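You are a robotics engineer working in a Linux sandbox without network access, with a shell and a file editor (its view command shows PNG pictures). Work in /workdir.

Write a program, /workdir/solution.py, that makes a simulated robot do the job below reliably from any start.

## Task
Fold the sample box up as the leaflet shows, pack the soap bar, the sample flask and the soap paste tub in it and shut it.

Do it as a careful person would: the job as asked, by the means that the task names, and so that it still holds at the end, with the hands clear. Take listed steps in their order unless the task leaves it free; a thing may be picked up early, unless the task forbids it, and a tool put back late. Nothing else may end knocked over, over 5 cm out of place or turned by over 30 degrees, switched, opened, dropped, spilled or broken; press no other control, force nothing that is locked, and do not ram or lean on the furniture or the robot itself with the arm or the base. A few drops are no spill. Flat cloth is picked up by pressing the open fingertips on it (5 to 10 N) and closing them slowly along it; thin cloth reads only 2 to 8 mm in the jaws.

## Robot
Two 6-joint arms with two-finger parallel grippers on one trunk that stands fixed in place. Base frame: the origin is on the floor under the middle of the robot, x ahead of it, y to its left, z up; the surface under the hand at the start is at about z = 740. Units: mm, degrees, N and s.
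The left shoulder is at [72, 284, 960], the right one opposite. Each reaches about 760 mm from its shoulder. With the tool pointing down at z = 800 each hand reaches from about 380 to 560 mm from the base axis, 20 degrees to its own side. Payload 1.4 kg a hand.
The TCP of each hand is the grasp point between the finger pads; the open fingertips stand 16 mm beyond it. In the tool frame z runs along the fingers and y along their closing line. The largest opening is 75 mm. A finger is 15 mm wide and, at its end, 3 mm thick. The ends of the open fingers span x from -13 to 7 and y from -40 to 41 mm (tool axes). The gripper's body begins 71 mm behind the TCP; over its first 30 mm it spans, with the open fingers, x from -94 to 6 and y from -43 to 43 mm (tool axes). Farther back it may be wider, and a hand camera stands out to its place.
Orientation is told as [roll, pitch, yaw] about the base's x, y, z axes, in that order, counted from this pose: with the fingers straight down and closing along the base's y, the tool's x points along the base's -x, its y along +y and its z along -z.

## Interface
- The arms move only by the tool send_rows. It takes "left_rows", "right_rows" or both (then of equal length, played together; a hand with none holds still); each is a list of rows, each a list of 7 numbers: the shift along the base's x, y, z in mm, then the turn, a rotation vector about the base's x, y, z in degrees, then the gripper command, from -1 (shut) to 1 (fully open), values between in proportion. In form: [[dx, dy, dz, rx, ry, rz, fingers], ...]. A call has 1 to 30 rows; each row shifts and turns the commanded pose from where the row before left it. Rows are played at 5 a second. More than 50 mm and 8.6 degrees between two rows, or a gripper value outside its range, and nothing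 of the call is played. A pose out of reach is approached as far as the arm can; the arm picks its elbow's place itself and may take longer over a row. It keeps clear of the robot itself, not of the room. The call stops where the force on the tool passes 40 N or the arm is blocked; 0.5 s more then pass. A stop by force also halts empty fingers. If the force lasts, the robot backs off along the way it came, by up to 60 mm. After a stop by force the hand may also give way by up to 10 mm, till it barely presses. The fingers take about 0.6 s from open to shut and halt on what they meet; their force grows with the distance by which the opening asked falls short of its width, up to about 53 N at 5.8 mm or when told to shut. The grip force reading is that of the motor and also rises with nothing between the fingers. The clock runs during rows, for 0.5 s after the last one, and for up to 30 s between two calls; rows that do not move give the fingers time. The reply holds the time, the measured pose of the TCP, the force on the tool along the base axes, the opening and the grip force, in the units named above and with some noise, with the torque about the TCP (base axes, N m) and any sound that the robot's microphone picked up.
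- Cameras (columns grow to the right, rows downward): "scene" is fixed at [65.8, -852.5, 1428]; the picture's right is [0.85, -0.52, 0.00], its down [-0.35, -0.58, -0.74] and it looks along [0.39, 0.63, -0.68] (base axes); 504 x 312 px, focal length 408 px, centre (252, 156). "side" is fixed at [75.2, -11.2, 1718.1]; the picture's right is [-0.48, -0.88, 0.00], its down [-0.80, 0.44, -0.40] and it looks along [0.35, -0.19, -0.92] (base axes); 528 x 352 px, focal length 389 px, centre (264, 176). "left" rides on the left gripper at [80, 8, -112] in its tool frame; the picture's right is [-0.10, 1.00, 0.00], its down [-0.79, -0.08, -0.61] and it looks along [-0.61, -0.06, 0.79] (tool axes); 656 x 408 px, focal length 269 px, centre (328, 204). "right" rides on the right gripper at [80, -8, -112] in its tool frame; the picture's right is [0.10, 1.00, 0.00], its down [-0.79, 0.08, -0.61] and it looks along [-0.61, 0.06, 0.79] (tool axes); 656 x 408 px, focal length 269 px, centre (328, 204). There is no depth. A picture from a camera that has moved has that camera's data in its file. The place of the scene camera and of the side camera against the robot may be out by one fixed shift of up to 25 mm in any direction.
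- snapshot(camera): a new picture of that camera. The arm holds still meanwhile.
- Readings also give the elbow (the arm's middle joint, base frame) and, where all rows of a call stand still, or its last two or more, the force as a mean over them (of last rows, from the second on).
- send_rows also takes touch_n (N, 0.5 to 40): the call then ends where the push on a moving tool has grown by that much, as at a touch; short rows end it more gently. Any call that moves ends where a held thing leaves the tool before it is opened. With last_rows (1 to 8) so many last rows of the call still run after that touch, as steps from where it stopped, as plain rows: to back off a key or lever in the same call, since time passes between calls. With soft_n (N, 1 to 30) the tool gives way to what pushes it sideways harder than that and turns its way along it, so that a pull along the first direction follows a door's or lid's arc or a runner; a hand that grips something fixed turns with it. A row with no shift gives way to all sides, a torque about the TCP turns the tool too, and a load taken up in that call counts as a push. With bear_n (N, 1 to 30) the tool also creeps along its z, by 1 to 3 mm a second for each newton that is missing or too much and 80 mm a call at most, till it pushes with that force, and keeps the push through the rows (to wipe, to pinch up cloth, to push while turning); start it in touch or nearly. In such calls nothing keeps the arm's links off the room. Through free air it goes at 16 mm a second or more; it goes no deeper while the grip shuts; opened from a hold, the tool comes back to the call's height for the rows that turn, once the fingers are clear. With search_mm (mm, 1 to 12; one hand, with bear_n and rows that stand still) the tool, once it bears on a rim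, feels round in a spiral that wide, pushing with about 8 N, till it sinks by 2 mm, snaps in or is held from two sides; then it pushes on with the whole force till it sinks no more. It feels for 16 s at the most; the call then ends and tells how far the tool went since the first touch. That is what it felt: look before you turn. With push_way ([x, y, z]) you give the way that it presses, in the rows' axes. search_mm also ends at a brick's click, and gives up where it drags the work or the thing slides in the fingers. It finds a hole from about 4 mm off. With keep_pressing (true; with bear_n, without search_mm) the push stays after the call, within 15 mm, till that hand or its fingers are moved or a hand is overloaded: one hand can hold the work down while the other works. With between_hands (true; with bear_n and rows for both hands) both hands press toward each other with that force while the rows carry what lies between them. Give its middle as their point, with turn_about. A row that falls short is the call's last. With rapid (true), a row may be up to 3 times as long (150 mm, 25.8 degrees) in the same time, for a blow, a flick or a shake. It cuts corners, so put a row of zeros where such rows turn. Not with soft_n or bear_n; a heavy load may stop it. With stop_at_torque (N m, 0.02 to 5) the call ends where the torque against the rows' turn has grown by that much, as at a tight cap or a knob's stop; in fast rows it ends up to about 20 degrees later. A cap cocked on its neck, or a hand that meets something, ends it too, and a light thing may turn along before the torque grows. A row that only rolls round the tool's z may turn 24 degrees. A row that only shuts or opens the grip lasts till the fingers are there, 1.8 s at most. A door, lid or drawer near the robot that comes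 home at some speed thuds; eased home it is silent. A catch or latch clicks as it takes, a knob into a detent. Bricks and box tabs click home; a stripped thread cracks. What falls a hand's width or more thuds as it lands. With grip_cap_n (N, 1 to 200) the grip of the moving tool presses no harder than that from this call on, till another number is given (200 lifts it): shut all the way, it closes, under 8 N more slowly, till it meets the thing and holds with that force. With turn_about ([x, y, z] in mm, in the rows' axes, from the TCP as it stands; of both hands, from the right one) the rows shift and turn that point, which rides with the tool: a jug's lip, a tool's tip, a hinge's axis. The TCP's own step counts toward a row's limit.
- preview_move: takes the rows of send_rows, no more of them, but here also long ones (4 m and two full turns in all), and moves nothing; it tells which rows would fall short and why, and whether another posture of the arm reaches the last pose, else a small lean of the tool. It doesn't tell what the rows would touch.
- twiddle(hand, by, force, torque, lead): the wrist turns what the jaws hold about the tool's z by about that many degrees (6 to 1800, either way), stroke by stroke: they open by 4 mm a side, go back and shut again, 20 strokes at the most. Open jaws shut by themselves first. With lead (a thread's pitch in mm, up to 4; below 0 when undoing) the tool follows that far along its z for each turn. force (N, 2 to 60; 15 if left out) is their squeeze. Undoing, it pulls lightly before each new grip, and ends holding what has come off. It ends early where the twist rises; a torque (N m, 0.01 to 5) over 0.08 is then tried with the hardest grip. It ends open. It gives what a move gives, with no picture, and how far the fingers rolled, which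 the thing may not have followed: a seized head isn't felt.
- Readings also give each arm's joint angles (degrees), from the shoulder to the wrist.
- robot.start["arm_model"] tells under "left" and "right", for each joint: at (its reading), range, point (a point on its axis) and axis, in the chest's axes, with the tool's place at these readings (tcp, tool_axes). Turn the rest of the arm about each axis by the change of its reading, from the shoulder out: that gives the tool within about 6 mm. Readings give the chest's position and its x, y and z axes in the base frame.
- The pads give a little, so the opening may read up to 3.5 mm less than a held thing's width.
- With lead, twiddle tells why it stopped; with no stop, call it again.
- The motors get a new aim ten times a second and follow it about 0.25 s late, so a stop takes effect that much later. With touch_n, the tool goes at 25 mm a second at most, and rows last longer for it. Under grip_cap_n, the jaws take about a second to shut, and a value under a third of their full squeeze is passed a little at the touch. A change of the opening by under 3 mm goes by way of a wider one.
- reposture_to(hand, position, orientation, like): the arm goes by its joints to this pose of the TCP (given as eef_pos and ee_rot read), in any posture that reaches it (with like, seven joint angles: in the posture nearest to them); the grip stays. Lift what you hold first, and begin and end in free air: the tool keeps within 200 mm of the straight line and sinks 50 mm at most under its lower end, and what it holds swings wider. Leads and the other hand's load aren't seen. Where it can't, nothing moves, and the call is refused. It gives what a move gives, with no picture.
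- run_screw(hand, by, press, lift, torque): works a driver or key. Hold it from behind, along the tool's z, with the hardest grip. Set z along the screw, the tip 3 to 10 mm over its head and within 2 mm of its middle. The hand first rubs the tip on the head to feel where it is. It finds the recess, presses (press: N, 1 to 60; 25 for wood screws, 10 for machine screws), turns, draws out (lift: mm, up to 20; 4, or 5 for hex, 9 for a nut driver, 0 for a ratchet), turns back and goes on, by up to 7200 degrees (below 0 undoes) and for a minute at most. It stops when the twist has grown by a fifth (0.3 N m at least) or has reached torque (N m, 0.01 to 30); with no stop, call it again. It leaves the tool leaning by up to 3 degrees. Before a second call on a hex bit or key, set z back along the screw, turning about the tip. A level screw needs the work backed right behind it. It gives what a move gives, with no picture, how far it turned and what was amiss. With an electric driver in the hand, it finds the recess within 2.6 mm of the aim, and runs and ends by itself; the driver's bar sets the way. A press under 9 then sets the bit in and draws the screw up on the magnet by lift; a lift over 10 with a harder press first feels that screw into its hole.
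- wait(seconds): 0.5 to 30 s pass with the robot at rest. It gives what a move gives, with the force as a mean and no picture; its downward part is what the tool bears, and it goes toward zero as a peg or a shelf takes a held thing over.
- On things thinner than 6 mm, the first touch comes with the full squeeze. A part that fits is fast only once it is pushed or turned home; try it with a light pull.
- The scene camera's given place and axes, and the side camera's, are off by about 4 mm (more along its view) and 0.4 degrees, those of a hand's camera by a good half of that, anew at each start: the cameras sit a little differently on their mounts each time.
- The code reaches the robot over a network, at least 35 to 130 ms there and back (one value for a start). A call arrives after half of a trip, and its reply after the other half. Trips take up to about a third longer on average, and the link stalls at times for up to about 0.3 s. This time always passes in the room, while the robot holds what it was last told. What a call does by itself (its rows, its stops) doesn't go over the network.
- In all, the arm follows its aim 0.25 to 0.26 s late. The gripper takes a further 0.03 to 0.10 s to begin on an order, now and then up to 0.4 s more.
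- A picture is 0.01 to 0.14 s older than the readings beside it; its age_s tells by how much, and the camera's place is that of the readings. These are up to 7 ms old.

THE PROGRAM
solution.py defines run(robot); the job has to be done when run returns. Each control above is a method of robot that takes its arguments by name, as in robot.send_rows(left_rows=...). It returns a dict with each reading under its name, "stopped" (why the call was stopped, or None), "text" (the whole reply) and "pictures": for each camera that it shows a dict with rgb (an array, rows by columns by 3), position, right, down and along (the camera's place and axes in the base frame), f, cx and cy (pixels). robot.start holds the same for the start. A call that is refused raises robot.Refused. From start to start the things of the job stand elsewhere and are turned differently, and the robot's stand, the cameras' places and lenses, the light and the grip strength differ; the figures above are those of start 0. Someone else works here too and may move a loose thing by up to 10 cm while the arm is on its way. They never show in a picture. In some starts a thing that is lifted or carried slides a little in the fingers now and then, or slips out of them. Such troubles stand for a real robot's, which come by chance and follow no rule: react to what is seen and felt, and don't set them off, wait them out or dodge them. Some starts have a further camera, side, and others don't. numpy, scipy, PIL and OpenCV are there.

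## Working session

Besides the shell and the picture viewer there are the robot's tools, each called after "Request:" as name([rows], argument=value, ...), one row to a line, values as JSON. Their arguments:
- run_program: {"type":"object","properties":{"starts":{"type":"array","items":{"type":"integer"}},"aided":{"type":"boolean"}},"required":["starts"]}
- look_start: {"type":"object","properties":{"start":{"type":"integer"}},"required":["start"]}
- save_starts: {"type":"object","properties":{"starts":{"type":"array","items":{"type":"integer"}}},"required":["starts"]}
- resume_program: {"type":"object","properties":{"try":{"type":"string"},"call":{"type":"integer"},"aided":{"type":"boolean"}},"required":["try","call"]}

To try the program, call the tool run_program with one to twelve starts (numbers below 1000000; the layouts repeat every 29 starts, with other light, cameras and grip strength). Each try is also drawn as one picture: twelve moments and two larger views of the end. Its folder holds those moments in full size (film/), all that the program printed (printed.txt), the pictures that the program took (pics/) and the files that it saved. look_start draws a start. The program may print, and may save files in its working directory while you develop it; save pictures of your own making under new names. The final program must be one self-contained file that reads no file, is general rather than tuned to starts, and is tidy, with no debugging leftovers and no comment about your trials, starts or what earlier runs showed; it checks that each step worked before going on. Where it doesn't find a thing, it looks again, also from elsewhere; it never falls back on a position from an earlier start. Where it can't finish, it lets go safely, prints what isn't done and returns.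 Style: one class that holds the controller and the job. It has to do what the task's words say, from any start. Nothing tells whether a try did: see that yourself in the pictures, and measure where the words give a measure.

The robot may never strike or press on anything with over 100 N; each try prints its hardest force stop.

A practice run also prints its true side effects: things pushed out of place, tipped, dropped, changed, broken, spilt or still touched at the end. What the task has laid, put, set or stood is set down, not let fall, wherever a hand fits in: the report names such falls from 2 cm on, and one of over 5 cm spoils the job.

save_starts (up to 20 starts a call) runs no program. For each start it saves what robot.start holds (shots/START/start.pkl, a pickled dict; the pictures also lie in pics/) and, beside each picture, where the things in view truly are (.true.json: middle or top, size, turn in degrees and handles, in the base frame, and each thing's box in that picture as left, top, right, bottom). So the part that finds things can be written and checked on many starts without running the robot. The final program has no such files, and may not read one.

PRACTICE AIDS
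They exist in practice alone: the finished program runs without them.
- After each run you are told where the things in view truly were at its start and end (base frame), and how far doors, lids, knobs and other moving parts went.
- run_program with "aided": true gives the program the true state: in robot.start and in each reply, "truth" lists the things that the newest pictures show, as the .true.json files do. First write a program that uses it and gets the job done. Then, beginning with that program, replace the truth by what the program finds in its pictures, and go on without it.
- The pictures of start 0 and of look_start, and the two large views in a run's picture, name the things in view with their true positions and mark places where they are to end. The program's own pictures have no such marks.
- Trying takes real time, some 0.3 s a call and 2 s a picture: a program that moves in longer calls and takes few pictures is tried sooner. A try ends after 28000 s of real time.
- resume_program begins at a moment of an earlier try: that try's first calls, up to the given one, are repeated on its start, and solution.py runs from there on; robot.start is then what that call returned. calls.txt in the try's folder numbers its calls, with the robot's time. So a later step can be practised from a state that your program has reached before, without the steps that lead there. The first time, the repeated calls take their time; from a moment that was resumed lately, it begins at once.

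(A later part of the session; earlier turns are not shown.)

```bash
cd /workdir; cat src/30_plan.py src/40_fold.py
```

```text
    # ---- planning

    def crease(self, name):
        """A crease's frame in the box, as the panels now stand."""
        return folded(self.angles)[PANELS[name][0]] @ flat_crease(name)

    def edge(self, name):
        """The middle of a panel's far edge, in the box."""
        return carry(self.crease(name) @ turn(EX, self.angles[name]), PANELS[name][4] * EY)

    def loose_blocks(self, box, but=(), over=12):
        """The raised panels and the samples, as blocks."""
        poses, blocks = folded(self.angles), []
        for name, (_, _, _, half, width) in PANELS.items():
            pose = poses[name] @ flat_crease(name)
            if name not in but and max(pose[2, 3], carry(pose, width * EY)[2]) > over:
                blocks.append((box @ pose, (-half, 0, -CARD / 2), (half, width, CARD / 2)))
        for name, pose in self.items.items():
            if name not in but:
                blocks.append(sample_block(name, box @ inverse(self.box) @ pose if self.is_inside(name) else pose))
        return blocks

    def room_left(self, balls, blocks):
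        """Room between an arm and the robot's body, the furniture and some more blocks."""
        return np.minimum(clearance(balls, BODY + self.room + blocks), (balls[0][..., 2] - balls[1]).min(-1) - TABLE)

    def ways_for(self, hand, stroke, box):
        """The ways in which a hand can do a stroke, the best first."""
        poses = box @ stroke.bases[:, None, None] @ stroke.keys @ stroke.grips
        q = self.joints(hand, poses)
        free = leeway(q).min(-1) * (np.abs(np.diff(q, axis=-2)).max((-1, -2), initial=0) < 110)
        base, grip = np.nonzero(free > 2)
        if not len(base):
            return []
        q, poses = q[base, grip], poses[base, grip]
        pushing = np.any(stroke.pushes, 1)
        lead, share = lead_for(hand, q[:, pushing], carry(box @ stroke.bases[base] * (1, 1, 1, 0), stroke.pushes[pushing]))
        every = np.concatenate([q, q[:, pushing] + lead], 1)
        free = np.minimum(free[base, grip], leeway(every).min(-1) + 3)
        centres, radii = arm_balls(hand, every, np.r_[stroke.widths, stroke.widths[pushing]])
        inside = (inverse(self.table) @ poses)[..., 0, 3] - MAT[:, 0].min() - stroke.widths / 2 - 6
        blocks = self.loose_blocks(box, stroke.touches)
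        room = np.min([self.room_left((centres[:, :len(pushing)], radii), blocks).min(-1),
                       clearance((centres, radii), BODY).min(-1) + 4,
                       clearance(tip_balls(poses, stroke.widths), self.room + self.loose_blocks(box, (*PANELS, *stroke.touches))).min(-1) * 2 + 8,
                       inside.min(-1, where=stroke.pushes[:, 2] < -9, initial=99)], 0)
        cost = (stroke.base_costs[base] + stroke.grip_costs[grip] + 4 * (1 - share).sum(-1)
                + tightness(free - 2, 13) + tightness(room - 1, 19)
                + 0.35 * np.sin(self.variant * np.array([2.4 * base + SIGN[hand], 1.7 * grip])).sum(0))
        shared = np.r_[stroke.shared, stroke.shared[pushing]]
        large = centres[:, shared][:, :, radii > 7].reshape(len(q), -1, 3).astype(np.float32)
        sizes = np.tile(radii[radii > 7], shared.sum()).astype(np.float32)
        return [SimpleNamespace(hand=hand, base=stroke.bases[base[i]], grip=stroke.grips[grip[i], 0], cost=cost[i], q=q[i],
                                keys=stroke.keys @ stroke.grips[grip[i]] @ inverse(stroke.grips[grip[i], 0]), balls=(large[i], sizes))
                for i in np.argsort(cost) if cost[i] < 99]

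    def plan(self, stroke, box, second=None, under=99):
        """The best way to do a stroke; with a second stroke, the other hand's way to do that is its hold."""
        if clearance((carry(box, stroke.sweep), 0), BODY + self.room) < 4:
            return None
        best = None
        for hand in HANDS:
            ways = [way for way in self.ways_for(hand, stroke, box) if way.cost < under]
            if ways and not second:
                best, under = ways[0], ways[0].cost
            holds = self.ways_for(OTHER[hand], second, box) if ways and second else []
            for way in ways[:4] + ways[4:40:4]:
                for first in range(0, len(holds), 30):
                    some = holds[first:first + 30]
                    if way.cost + some[0].cost >= under:
                        break
                    apart = ball_distance((np.array([hold.balls[0] for hold in some]), some[0].balls[1]), way.balls)
                    costs = way.cost + np.array([hold.cost for hold in some]) + tightness(apart - 22, 40)
                    if costs.min() < under:
                        under = costs.min()
                        best = SimpleNamespace(**{**vars(way), "cost": under, "hold": some[costs.argmin()]})
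        return best

    def card_points(self, names=PANELS, changes=()):
        """Points along the edges of panels, in the box, as they now stand or with some angles changed."""
        poses = folded(self.angles | dict(changes))
        x, y = grid((-1, -0.5, 0, 0.5, 1), (0.4, 1))
        return np.concatenate([carry(poses[name] @ flat_crease(name), np.c_[x, y, 0 * x] * (*PANELS[name][3:], 0)) for name in names])

    def box_routes(self):
        """Routes along which the box can be slid, the shortest first; a sample in the way makes a route longer."""
        x, y, yaw = grid(range(-375, -170, 20), range(-330, 250, 30), range(-180, 180, 10))
        boxes = self.table @ shift(x, y, 0) @ turn(EZ, yaw)
        blocks = [BODY[1], (np.eye(4), (-60, -460, TABLE + 57), (180, 460, 1100))] + self.room
        support = carry(inverse(self.table) @ boxes, [(0, 0, 0), (0, 70, 0)])[..., 0] - MAT[:, 0].min() > (70, 34)
        boxes = np.array([self.box, *boxes[(clearance((carry(boxes, self.card_points()), 0), blocks) > 4) & support.all(-1)]])
        samples = self.loose_blocks(self.box, (*PANELS, *filter(self.is_inside, self.items)))
        tolls = sum((clearance((carry(boxes, self.card_points()), 0), [block]) < 8 for block in samples), np.full(len(boxes), 0.5))
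        tree = cKDTree(np.c_[carry(boxes, 70 * EY), 180 * boxes[:, :2, 0]])
        lengths, before = dijkstra(tree.sparse_distance_matrix(tree, 62).multiply(tolls).tocsr(), indices=0, return_predecessors=True)
        routes = {0: []}
        for i in np.argsort(lengths, kind="stable")[1:np.isfinite(lengths).sum()]:
            routes[i] = routes[before[i]] + [boxes[i]]
            yield routes[i]

    def travel(self, hand, goal, width=None):
        """Takes an arm to joint angles on a way round all that is known to be there."""
        arm, other = self.arms[hand], self.arms[OTHER[hand]]
        width = arm.width if width is None else width
        blocks = self.loose_blocks(self.box) if self.box is not None else []
        others = arm_balls(OTHER[hand], other.aim, other.width)

        def room(q):
            """The room to each thing that is there."""
            tip, opening = forward(hand, q), max(width, arm.width, self.reading[hand + "_width"])
            (centres, radii), (ends, sizes) = arm_balls(hand, q, opening), tip_balls(tip, opening)
            centres = carry(arm.stand, np.concatenate([centres, ends, carry(tip, arm.load)], -2))
            balls = centres, np.r_[radii, sizes + 4, np.full(len(arm.load), 22)]
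            return np.stack([ball_distance(balls, others) - 10, (centres[..., 2] - balls[1]).min(-1) - TABLE,
                             *(clearance(balls, [block]) for block in BODY + self.room + blocks)], -1)

        def length(starts, ends):
            q = np.linspace(*np.broadcast_arrays(starts, ends), 20)
            spare = np.min([room(end) - 3 + np.abs(q - end).max(-1, keepdims=True) / 3 for end in (arm.aim, goal)], 0)
            lack = np.maximum(np.minimum(spare, 22) - room(q), 0).max((0, -1))
            return np.linalg.norm((q[-1] - q[0]) * (1, 1, 1, 0.6, 0.6, 0.4), axis=-1) + 100 * lack

        stops = [goal]
        if length(arm.aim, goal) > np.linalg.norm(goal - arm.aim) + 1:
            part, up, back = grid((0, 0.3, 0.7, 1), (40, 100, 170, 240), (0, 0.5))
            between = arm.aim + np.outer(part, goal - arm.aim)
            nodes = joints_for(hand, shift(0, 0, up) @ forward(hand, between + np.outer(back, (0, 1, 1, 1, 1, 0)) * (REST - between)))
            nodes = np.clip(nodes, JOINT_RANGE[:, 0] + (5, 5, 35, 5, 5, 5), JOINT_RANGE[:, 1] - 5)
            first, last = length(arm.aim, nodes), length(nodes, goal)
            a, b = np.array(grid(np.argsort(first)[:12], np.argsort(last)[:12]), int)
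            best = np.argmin(first[a] + length(nodes[a], nodes[b]) + last[b])
            stops = [nodes[a[best]], nodes[b[best]], goal]
        return self.swing(hand, stops, width)

    # ---- folding

    def place_of(self, way, key):
        return self.box @ way.base @ key @ way.grip

    def go(self, way, *keys, push=FREE, **options):
        """Moves along keys of a stroke."""
        return self.move(way.hand, *(self.place_of(way, key) for key in keys), push=(self.box @ way.base)[:3, :3] @ push, **options)

    def follow(self, way, keys, **options):
        """Plays keys of a stroke, one a row."""
        rows = [(self.joints(way.hand, self.place_of(way, key)), width, np.r_[(self.box @ way.base)[:3, :3] @ push, FREE])
                for key, width, push in keys]
        return self.play({way.hand: rows}, **options)

    def reached(self, way):
        """The key of a stroke at which the hand truly is."""
        return inverse(self.box @ way.base) @ self.tip(way.hand) @ inverse(way.grip)

    def come_to(self, way, key, width):
        if not self.travel(way.hand, self.joints(way.hand, self.place_of(way, key)), width):
            raise InterruptedError("the arm was stopped on its way")

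    def approach(self, way, key, width):
        """Comes to a stroke's first key and takes a last look at the box from there."""
        self.come_to(way, key, width)
        self.check_box(way)

    def check_box(self, way):
        """Sets the box's place right by a hand's camera; it must still be near where it was."""
        state, found, against = refine_box([self.look(way.hand)], self.box_state(), np.r_[4, 4, 2, np.full(len(PANELS), 1.5)])
        box = on_table(*state[:3])
        if against > 0.4 * found + 40 or np.linalg.norm(gap(self.box @ way.base, box @ way.base)) > 15:
            raise InterruptedError("the box is not where it was")
        self.put_box(box)

    def press(self, way, key, force, at=FREE):
        """Sets the fingertips down gently at a key and presses there."""
        self.go(way, shift(0, 0, 6) @ key, speed=30)
        self.settle(way.hand, 3.5, 2)
        self.go(way, key, push=-3 * EZ, speed=5)
        if not self.bear(way.hand, -force * EZ, at):
            raise InterruptedError("the arm could not press there")

    def hold_down(self, hold, force=HOLD):
        self.approach(hold, shift(0, 0, 25), 0)
        self.press(hold, np.eye(4), force)

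    def along(self, name):
        """Bases along the part of a crease where its panel has the full width, with their costs."""
        places = np.linspace(-1, 1, 5) * (24 if "wing" in name or name in FRONT else 50)
        return shift(0, 15 * ("wing" in name), 0) @ self.crease(name) @ shift(places, 0, 0), (places / 100) ** 2

    def lift_stroke(self, name, tilt, least=0):
        length = PANELS[name][4]
        keys = [(lift_pose(-3, length, 25), length + 18, FREE), (lift_pose(-3, length), length + 18, -PRESS * EZ),
                (lift_pose(45, length - 4), length + 4, -PRESS * EZ)]
        keys += [(turn(EX, part) @ pinch_pose(length, least), least, -4 * EZ) for part in (0, tilt)]
        return make_stroke(*self.along(name), jaw_grips(range(-30, 31, 10)), keys, FRONT[:3] if name in FRONT else (name,))

    def lift(self, name, way):
        """Grips a flat panel between its edge and its crease and tilts it up."""
        length, outward = PANELS[name][4], np.sign(way.grip[1, 1]) * EY
        way = SimpleNamespace(**vars(way) | {"base": way.base @ shift(0, (0, 2.5, -1.5)[self.variant % 3], 0)})

        def held():
            return self.reading[way.hand + "_gripper_force"] > 8 and self.reading[way.hand + "_width"] > length - 16

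        self.approach(way, lift_pose(-3, length, 25), length + 18)
        self.press(way, lift_pose(-3, length, 1), 10, at=-16 * outward)
        self.grip(way.hand, length + 4, grip_cap_n=200)
        sink = np.clip(self.reached(way)[2, 3] - 2, -8, 0)
        self.go(way, lift_pose(-2, length, sink + 1), push=-PRESS * EZ, at=-12 * outward)
        self.grip(way.hand, length - 22, grip_cap_n=(19, 16, 22, 16)[self.variant % 4])
        width = self.reading[way.hand + "_width"]
        if held():
            self.go(way, *(lift_pose(part, width, sink - 1) for part in np.linspace(0, 45, 4)), push=-PRESS * EZ, at=-width / 2 * outward, speed=30)
            self.note(self.robot.wait(seconds=12))
        lifted, width = held(), self.reading[way.hand + "_width"]
        self.grip(way.hand, width + 7, grip_cap_n=200)
        if not lifted:
            raise InterruptedError("the card slipped out of the fingers")
        self.go(way, *(lift_pose(part, width + 7, 1) for part in (30, 15, 0)), push=-6 * EZ, at=-width / 2 * outward, speed=30)
        self.angles[name] = 23

    def straddle(self, name, way):
        """Lowers the jaws over a panel that stands ajar."""
        width = ajar_width(self.angles[name])
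        key = pinch_pose(PANELS[name][4], width)
        self.approach(way, shift(0, 0, 35) @ key, width + 22)
        self.go(way, key, speed=30)

    def pinch_up(self, name, way, angle):
        """Shuts the jaws on a panel that stands ajar, which sets it upright, and bends it on to an angle."""
        length = PANELS[name][4]
        widths = np.linspace(min(length - 8, ajar_width(self.angles[name]) + 6), 0, 15)
        keys = [(pinch_pose(length, width), 0, -5 * EZ) for width in widths]
        self.grip(way.hand, 0, grip_cap_n=18)
        self.follow(way, keys, grip_cap_n=35)
        self.check_card(way.hand)
        tilted = turn(EX, np.linspace(0, angle - 90, 5)) @ keys[-1][0]
        self.go(way, *tilted, push=-6 * EZ, speed=30)
        self.note(self.robot.wait(seconds=15))
        self.angles[name] = rest_angle(angle)
        self.go(way, *tilted[::-1], push=-4 * EZ, speed=40)
        self.grip(way.hand, 30, grip_cap_n=200)
        self.go(way, shift(0, 0, 35) @ tilted[0])

    def check_card(self, hand):
        if not 1 < self.reading[hand + "_width"] < 9:
            raise InterruptedError("the card is not between the fingers")

    def flatten(self, name, way, angle):
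        """Presses a standing panel over to an angle with the back of the leaning fingers."""
        def key(part):
            edge = carry(turn(EX, part), (0, PANELS[name][4], -CARD / 2))
            tip = edge - carry(turn(EX, max(part, 142)), 11 * EY)
            return shift(*tip) @ turn(EX, 42) @ shift(0, 3, 0), 0, -np.interp(part, (80, 95), (3, 8)) * EZ

        self.approach(way, shift(0, 6, 25) @ key(80)[0], 0)
        self.go(way, key(80)[0], speed=25)
        self.follow(way, [key(part) for part in range(80, 126, 2)])
        for part in range(126, 176, 2):
            self.follow(way, [key(part)])
            tip = self.reached(way)[:3, 3]
            if np.degrees(np.arctan2(tip[2] + 1.5, tip[1])) > angle:
                break
        self.note(self.robot.wait(seconds=10))
        self.angles[name] = rest_angle(angle)
        self.go(way, *(key(back)[0] for back in (part, 140, 120)), shift(0, 6, 25) @ key(100)[0], speed=40)

    @staticmethod
    def ear_pose(name, angle, height=0):
        """Jaws astride an ear at an angle, from the foot of its crease."""
        return turn(EZ, np.prod(np.sign(PANELS[name][1])) * angle) @ shift(37, 0, 31 + height)

    def ear_stroke(self, name, start, end):
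        across, along = np.sign(PANELS[name][1])
        leans = np.array([3])
        bases = shift(91.5 * across, 78.2 * along, CARD / 2) @ turn(EY, across * leans) @ turn(EZ, 90 * along)
        keys = [(self.ear_pose(name, start, 40), 36, FREE)] + [(self.ear_pose(name, a), 30, FREE) for a in np.linspace(start, end, 5)]
        return make_stroke(bases, (leans / 18) ** 2, jaw_grips(), keys, (name, PANELS[name][0]))

    def twist_ear(self, name, way, start, end):
        """Pinches an ear and turns it about its crease."""
        self.approach(way, self.ear_pose(name, start, 40), 36)
        self.go(way, self.ear_pose(name, start), speed=40)
        self.settle(way.hand, 2.5)
        self.grip(way.hand, 0, grip_cap_n=45)
        self.check_card(way.hand)
        back = max(start, 0.6 * end)
        self.follow(way, [(self.ear_pose(name, angle), 0, -4 * EZ) for angle in np.linspace(start, end, int(end - start) // 4)])
        self.note(self.robot.wait(seconds=10))
        self.angles[name] = rest_angle(end)
        self.follow(way, [(self.ear_pose(name, angle), 0, -4 * EZ) for angle in np.linspace(end, back, 12)])
        self.go(way)
        self.grip(way.hand, 30, grip_cap_n=200)
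        self.go(way, self.ear_pose(name, back, 40))

    def pinch_grips(self, name, places, depth=20):
        """Jaws astride a raised panel."""
        grips, costs = jaw_grips()
        edge = self.crease(name) @ turn(EX, self.angles[name] - 90) @ shift(places, 0, PANELS[name][4] - depth)
        return (edge[:, None] @ grips).reshape(-1, 4, 4), np.tile(costs, len(places))

    def carry_way(self, box, route):
        """The best way to slide the box along a route by one of its sides."""
        keys, ways = [(shift(0, 0, 30), 30, FREE)] + [(inverse(box) @ pose, 30, FREE) for pose in (box, *route)], []
        for name in SIDES:
            grips, costs = self.pinch_grips(name, (-45, 0, 45))
            clear = clearance(hand_balls(box @ grips, 30), self.room + self.loose_blocks(box, (name,))) > 6
            if self.angles[name] > 40 and clear.any():
                moving = *PANELS, *filter(self.is_inside, self.items)
                ways.append(self.plan(make_stroke([np.eye(4)], [0], (grips[clear], costs[clear]), keys, moving), box))
        return min(filter(None, ways), key=lambda way: way.cost, default=None)

    def slide_box(self, route):
        """Slides the box along a route, in several goes where one grip cannot take it all the way."""
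        while route:
            legs = (route[:count] for count in range(len(route), 0, -1))
            way, leg = next(((way, leg) for leg in legs if (way := self.carry_way(self.box, leg))), (None, None))
            if not way:
                return
            keys, route = inverse(self.box) @ np.array(leg), route[len(leg):]
            self.approach(way, shift(0, 0, 30), 30)
            self.go(way, np.eye(4), speed=40)
            self.grip(way.hand, 0, grip_cap_n=30)
            self.check_card(way.hand)
            if not self.go(way, *shift(0, 0, 1.5) @ keys, speed=50):
                self.put_box(self.box @ self.reached(way))
                raise InterruptedError("the box did not come along")
            self.settle(way.hand, 3)
            self.grip(way.hand, 30, grip_cap_n=200)
            self.go(way, shift(0, 0, 35) @ keys[-1])
            self.put_box(self.box @ keys[-1])
            self.withdraw()
            self.observe()

    def put_box(self, pose):
        """Notes a new pose of the box, and so of the samples in it."""
        box = on_table(*pose[:2, 3], heading(pose))
        self.items.update({name: box @ inverse(self.box) @ self.items[name] for name in self.items if self.is_inside(name)})
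        self.box = box
```

```bash
cd /workdir; cat src/45_front.py src/47_pack.py src/60_job.py src/90_run.py
```

```text
    @staticmethod
    def raise_key(angle, short=0):
        """A key with a fingertip under the inner wall, pushing the front wall up to an angle."""
        edge = carry(turn(EX, angle) @ shift(0, 49.1, 0) @ turn(EX, np.interp(angle, (0, 10), (30, 40))), (0, 52.6, -4.5))
        tip = edge - carry(turn(EX, max(72, angle + 40)), 16 * EY) + (short - np.interp(angle, (0, 16), (6, 0))) * EY
        tip[2] = max(tip[2], 3)
        push = carry(turn(EX, max(55, angle + 15)), np.interp(angle, (-1, 12, 40), (0, 4.5, 3.4)) * EZ)
        width = np.interp(angle, (25, 75), (0, 58))
        return shift(*tip) @ turn(EX, -np.interp(angle, (5, 40), (27, 35))) @ shift(0, width / 2, 0), width, push

    @staticmethod
    def roll_key(angle):
        """A key with the inner fingertip rolling the inner wall over while the other comes to back the front wall."""
        tilt, width, inward, down = (np.interp(angle, (40, 55, 75, 100, 130), values) for values in (
            (35, 35, 35, 30, 18), (58, 58, 56, 48, 36), (3.5, 3.5, 3, 3, 2), (1, 5, 7, 9, 11)))
        tip = carry(shift(0, 0, 49.1) @ turn(EX, angle), (0, 2.5, 36)) + 1.5 * EY
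        return shift(*tip) @ turn(EX, -tilt) @ shift(0, width / 2, 0), width, (0, -inward, -down)

    @staticmethod
    def hook_key(angle):
        """A key with the outer fingertip pushing the front wall up to an angle, and the inner one above the hooked inner wall."""
        tip = carry(turn(EX, angle), (0, np.interp(angle, (30, 80), (46, 32)), -2))
        return shift(*tip) @ turn(EX, -35) @ shift(0, 35, 0), 70, carry(turn(EX, max(60, angle)), 2.5 * EZ)

    def roll_stroke(self):
        """Jaws near one end of the front wall, with the gripper's body over the other end, where it comes down at last."""
        keys = [(shift(0, 0, 25) @ self.raise_key(-1, 24)[0], 0, FREE), self.raise_key(-1, 24), self.raise_key(15), self.raise_key(60),
                self.roll_key(50), self.roll_key(95), (shift(0, -3.4, 15), 26, -10 * EZ), (shift(0, -3.4, 8), 12, -15 * EZ),
                (shift(0, -3.4, 66), 30, FREE)]
        place, pitch, flip = grid((-45, -65), range(-20, 11, 10), (0, 180))
        pitches = np.where(np.arange(len(keys)) < len(keys) - 2, pitch[:, None], 20)
        grips = (turn(EZ, flip) @ shift(place, 0, 1))[:, None] @ turn(EY, pitches) @ DOWN
        return make_stroke([self.crease("front wall")], [0], (grips, (pitch / 30) ** 2 + (place / 100) ** 2), keys, FRONT + SIDES)

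    def roll_front(self, way):
        """Pushes the front wall up, rolls the inner wall over the ears and pinches both together."""
        hook = self.angles["wall top"] + self.angles["inner wall"]
        if hook < 70:
            start = self.raise_key(-1, 24)[0]
            self.approach(way, shift(0, 0, 25) @ start, 0)
            self.go(way, start, speed=40)
            self.settle(way.hand, 2)
            self.go(way, self.raise_key(-1)[0], speed=25)
            self.follow(way, [self.raise_key(angle) for angle in range(0, 90, 2)])
        else:
            start = shift(0, 15, 0) @ self.hook_key(max(self.angles["front wall"], 8))[0]
            self.approach(way, shift(0, 0, 35) @ start, 70)
            self.go(way, start, speed=40)
            self.follow(way, [self.hook_key(angle) for angle in np.linspace(max(self.angles["front wall"], 8), 86, 20)])
        for chunk in np.array_split(np.arange(40 if hook < 70 else 85, 131, 3), 3):
            self.follow(way, [self.roll_key(angle) for angle in chunk])
            if chunk[0] < 50 and (self.tip(way.hand) - self.aim(way.hand))[2, 3] > 13:
                raise InterruptedError("the inner wall did not roll")
        keys = [(shift(0, y, 20) @ turn(EX, tilt), 0, -10 * EZ) for y, tilt in np.linspace((-11, -15), (-3.4, 0), 5)]
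        self.follow(way, keys, grip_cap_n=30)
        self.grip(way.hand, 0)
        self.grip(way.hand, 0, grip_cap_n=200)
        if not 6.5 < self.reading[way.hand + "_width"] < 12:
            raise InterruptedError("the inner wall did not come down")
        self.angles.update(dict.fromkeys(FRONT[:3], 90))

    def lock_front(self, way):
        """Bears on the rolled wall with the gripper's body, and squeezes it till its tabs click into the floor."""
        key = shift(0, self.reached(way)[1, 3] + 3.4, 0) @ way.keys[-2]
        self.grip(way.hand, 13)
        self.go(way, key, speed=25)
        for force in (14, 23, 25, 27, 27, 27):
            self.go(way, key, push=-force * EZ, at=RAIL)
            self.locked = self.clicks > 1
            self.grip(way.hand, 0)
            self.grip(way.hand, 13)
            if self.locked:
                self.angles.update(dict.fromkeys(FRONT + SIDES, 89.5))
                break
        self.go(way)
        self.grip(way.hand, 30)
        self.go(way, way.keys[-1])

    # ---- packing

    def sample_ways(self, name, grips, first, second):
        """Ways to hold a sample at one of the second places with a grip that also serves at one of the first."""
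        keys = [(shift(0, 0, height), SAMPLES[name][0][1] + 12, FREE) for height in (35, 0)]
        ways = []
        for hand in HANDS:
            firsts = self.ways_for(hand, make_stroke(*first, grips, keys, (name,)), self.box)
            if firsts := firsts[:12] + firsts[12::len(firsts) // 24 + 1]:
                shared = np.array([way.grip for way in firsts]), np.array([way.cost for way in firsts])
                ways += self.ways_for(hand, make_stroke(*second, shared, keys, (name,)), self.box)
        return sorted(ways, key=lambda way: way.cost)

    def lying(self, name):
        """Where a sample's underside is, in the box."""
        return inverse(self.box) @ self.items[name] @ shift(0, 0, -SAMPLES[name][0][2] / 2)

    def is_inside(self, name):
        return name in self.items and np.all(np.abs(self.lying(name)[:2, 3]) < (88, 80))

    def is_packed(self, name):
        """Whether a sample lies in the box, clear of where the wings and the flap come down, and leaves room for the others."""
        if not self.is_inside(name):
            return False
        (length, width, _), pose = SAMPLES[name][0], self.lying(name)
        reach = np.abs(pose[:2, :2]) @ (length / 2, width / 2) if length > width else width / 2
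        off = np.abs(carry(self.slots(name)[0] - pose, np.outer((-0.5, 0.5), (length - width) * EX))[..., :2]).max((1, 2)).min()
        in_way = off > 8 and any(self.slots(other)[1].min() > 4 for other in SAMPLES if not self.is_inside(other))
        return np.all(np.abs(pose[:2, 3] - (0, 7)) + reach < (79, 71)) and pose[2, 3] < 12 and not in_way

    def free_places(self, name, route=()):
        """Places on the mat where a sample can be put down clear of all else, and of the box on a route."""
        x, y, yaw = grid(range(-385, 0, 45), range(-480, 441, 45), range(0, 360, 45))
        places = self.table @ shift(x, y, 0) @ turn(EZ, yaw)
        blocks = BODY + furniture(self.table, 10) + [block for box in (self.box, *route) for block in self.loose_blocks(box, (name,), -9)]
        blocks.append((self.box, (-90, -80, 0), (90, 80, 50)))
        places = places[(clearance((carry(places, [(-25, 0, 0), (25, 0, 0)]), 28), blocks) > 18) & (places[:, 0, 3] > 220)]
        return inverse(self.box) @ places, np.linalg.norm((places - self.items[name])[:, :3, 3], axis=1) / 400

    def slots(self, name):
        """A sample's places in the box; those that another sample takes up cost most."""
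        (length, width, height), across, along = SAMPLES[name]
        x, yaw = grid(across, range(0, 360, 180 if length > width else 30))
        places = shift(x, along, CARD) @ turn(EZ, yaw)
        ends = carry(self.box @ places, [(end * (length - width) / 2, 0, height / 2) for end in (-1, 0, 1)])
        return places, np.clip(-clearance((ends, width / 2), self.room + self.loose_blocks(self.box, (*PANELS, name))), 0, None)

    def plan_transfer(self, name, route):
        """The way to put a sample out of a route's way, or else into the box, if need be by way of a better place on the mat."""
        size, here, slots = SAMPLES[name][0], ([self.lying(name)], [0]), self.slots(name)
        if route:
            return next(iter(self.sample_ways(name, sample_grips(size, True), here, self.free_places(name, route))), None)
        ways = self.sample_ways(name, sample_grips(size, False), here, slots)
        if not ways or ways[0].cost > 3.5:
            stops = self.sample_ways(name, sample_grips(size, False), slots, self.free_places(name))
            stops = list({way.base.tobytes(): way for way in stops[::-1] if not ways or way.cost < ways[0].cost - 1}.values())
            if stops:
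                stops = [way.base for way in stops], [way.cost for way in stops]
                ways = self.sample_ways(name, sample_grips(size, True), here, stops) or ways
        return ways[0] if ways else None

    def transfer(self, name, put):
        """Takes a sample to where a way puts it."""
        hand, (length, width, height) = put.hand, SAMPLES[name][0]
        pick = SimpleNamespace(hand=hand, base=self.lying(name), grip=put.grip)

        def held():
            return self.reading[hand + "_width"] > 12

        self.come_to(pick, shift(0, 0, 35), width + 20)
        self.check_sample(name, self.look(hand))
        pick.base = self.lying(name)
        self.go(pick, shift(0, 0, 25))
        self.settle(hand, 2)
        self.go(pick, np.eye(4), speed=30)
        self.settle(hand, 3, 1)
        self.grip(hand, 0, grip_cap_n=40)
        del self.items[name]
        self.arms[hand].load = carry(inverse(put.grip), [(end * (length - width) / 2, 0, height) for end in (-1, 1)])
        if held() and self.go(pick, shift(0, 0, 20)):
            self.travel(hand, self.joints(hand, self.place_of(put, shift(0, 0, 65 if put.base[2, 3] > 1 else 20))))
        if held():
            self.settle(hand, 2)
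            self.go(put, shift(0, 0, 10), speed=40)
        if held():
            self.settle(hand, 2)
            self.go(put, np.eye(4), push=-4 * EZ, speed=12)
        self.arms[hand].load = np.zeros((0, 3))
        self.items[name] = self.tip(hand) @ inverse(put.grip) @ shift(0, 0, height / 2)
        self.go(put)
        self.grip(hand, self.reading[hand + "_width"] + 11, grip_cap_n=200)
        self.move(hand, shift(0, 0, 55) @ self.aim(hand))

    # ---- the job

    def better_place(self, stroke, hold, limit, least):
        """A route to where a stroke costs under a limit, or else the least, with that cost."""
        best = None
        for count, route in enumerate(self.box_routes()):
            way = self.plan(stroke, route[-1], hold, least)
            if way and self.carry_way(route[-1], []):
                least, best = way.cost, route
            if best and least < limit + count / 200:
                break
        return best, least

    def prepare(self, stroke, hold=None, limit=2.5):
        """The way to do a stroke, after the box has been slid to where that goes well."""
        way = self.plan(stroke, self.box, hold)
        for _ in range(3):
            if way and way.cost < limit + 0.7 or not self.can_slide():
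                break
            route, least = self.better_place(stroke, hold, limit, way.cost - 0.7 if way else 99)
            if not route:
                break
            self.clear_way(route)
            self.slide_box(route)
            way, limit = self.plan(stroke, self.box, hold), max(limit, least)
        if not way:
            raise InterruptedError("no arm can get at it")
        return way

    def clear_way(self, route):
        """Puts aside the samples that the box would meet on a route."""
        points = carry(np.array(route), self.card_points()).reshape(-1, 3)
        for name in list(self.items):
            if not self.is_inside(name) and block_distance(points, sample_block(name, self.items[name])).min() < 4:
                self.pack(name, route)
                self.withdraw()

    def can_slide(self):
        return max(self.angles[name] for name in SIDES) > 40

    def fold_panel(self, name):
        angle = 102 if name == "lid flap" else 140
        while angle > 90 and not self.can_slide() and not self.plan(self.lift_stroke(name, angle - 90), self.box):
            angle -= 10
        way = self.prepare(self.lift_stroke(name, angle - 90))
        if self.angles[name] < 15:
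            self.lift(name, way)
        else:
            self.straddle(name, way)
        self.pinch_up(name, way, angle)

    def fold_wing(self, name):
        self.overbent[name] = self.overbent.get(name, 148) + 5
        self.flatten(name, self.prepare(self.lift_stroke(name, 50)), self.overbent[name])

    def fold_ear(self, name):
        start, hold = max(self.angles[name], 0), hold_stroke((-45, 35, 105, 180, 250), STEADY)
        for end in (150, 125, 105, 85, 65):
            way = self.plan(self.ear_stroke(name, start, end), self.box, hold, 5.3)
            if way and (end == 150 or rest_angle(end) > start + 20):
                break
        else:
            end = 150 if start > 20 else 85
            way = self.prepare(self.ear_stroke(name, start, end), hold, 3.8)
        self.hold_down(way.hold, STEADY)
        self.twist_ear(name, way, start, end)

    def crease_front(self, name):
        way = self.prepare(self.lift_stroke(name, 0, 40), limit=1.8)
        self.lift(name, way)
        self.go(way, lift_pose(0, 56, 40), width=60)

    def fold_front(self):
        way = self.prepare(self.roll_stroke(), hold_stroke(), 4.5)
        self.hold_down(way.hold)
        self.roll_front(way)
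        self.lock_front(way)

    def fold_back(self):
        way = self.prepare(self.open_stroke(), hold_stroke(), 3.5)
        self.hold_down(way.hold)
        self.raise_lid(way)

    def pack(self, name, route=()):
        self.find_sample(name)
        if self.is_packed(name):
            return
        for margin in (10, -3, -20):
            self.room = furniture(self.table, margin)
            way = self.plan_transfer(name, route)
            self.room = furniture(self.table, 10)
            if way:
                return self.transfer(name, way)
        raise InterruptedError("no arm can get at it")

    def shut_box(self):
        self.shut_lid(self.prepare(self.shut_stroke(), self.tuck_stroke(), 4))

    def open_steps(self):
        """The steps that are not yet done, in their order, each as its words, its action and the panels that it moves."""
        angles = self.angles
        lid_flat, lid_shut = self.edge("lid")[2] < 32, angles["back wall"] + angles["lid"] > 172
        steps = [(angles[name] < 76, f"fold the {name} up", partial(self.fold_panel, name), [name]) for name in SIDES]
        steps += [(angles[name] < 80 and lid_flat, f"fold the {name} in", partial(self.fold_ear, name), [name]) for name in EARS]
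        steps += [(not self.locked and self.edge("inner wall")[2] < 12 > angles["front wall"], "crease the inner wall",
                   partial(self.crease_front, "inner wall"), FRONT[:3]), (not self.locked, "roll the front wall over", self.fold_front, FRONT)]
        for name in WINGS:
            steps += [(lid_flat and angles[name] < 72, f"fold the {name} up", partial(self.fold_panel, name), [name]),
                      (lid_flat and (angles[name] < 90 or name not in self.overbent), f"fold the {name} in", partial(self.fold_wing, name), [name])]
        steps += [(lid_flat and angles["lid flap"] < 42, "fold the lid flap in", partial(self.fold_panel, "lid flap"), ["lid flap"]),
                  (lid_flat, "fold the back wall up", self.fold_back, LID[:2])]
        steps += [(not lid_shut and not self.is_packed(name), f"pack the {name}", partial(self.pack, name), FRONT[:1]) for name in SAMPLES]
        steps.append((not lid_shut, "shut the lid", self.shut_box, LID[:3]))
        steps = [step for needed, *step in steps if needed]
        if angles["left side"] < 15 > angles["right side"]:
            ways = [self.plan(self.lift_stroke(name, 50), self.box) or self.plan(self.lift_stroke(name, 0), self.box) for name in SIDES]
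            if ways[1] and (not ways[0] or ways[1].cost < ways[0].cost):
                steps[:2] = steps[1::-1]
        return steps

    def withdraw(self):
        """Lets go and takes both hands away."""
        for hand, arm in self.arms.items():
            if arm.push.any():
                self.move(hand)
            if self.reading[hand + "_width"] > arm.width + 1.5:
                self.grip(hand, self.reading[hand + "_width"] + 14, grip_cap_n=200)
        for hand in sorted(HANDS, key=lambda hand: -self.aim(hand)[2, 3]):
            height = self.aim(hand)[2, 3] - TABLE
            if height < 30:
                self.move(hand, self.aim(hand) @ shift(0, 0, height - 40))
            self.travel(hand, REST)

    def work(self):
        self.survey()
        self.observe()
        tries = Counter()
        while steps := self.open_steps():
            words, action, focus = steps[0]
            if tries[words] > 6:
                print("Not done:", "; ".join(step[0] for step in steps))
                return
            self.variant = tries[words]
            tries[words] += 1
            self.attempt(words, action, focus)
        print("The box is folded, packed and shut.")

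    def attempt(self, words, action, focus):
        try:
            action()
        except (InterruptedError, self.robot.Refused) as trouble:
            print(f"Could not {words}: {trouble}")
        self.withdraw()
        self.observe(focus)



def run(robot):
    BoxPacker(robot).work()
```

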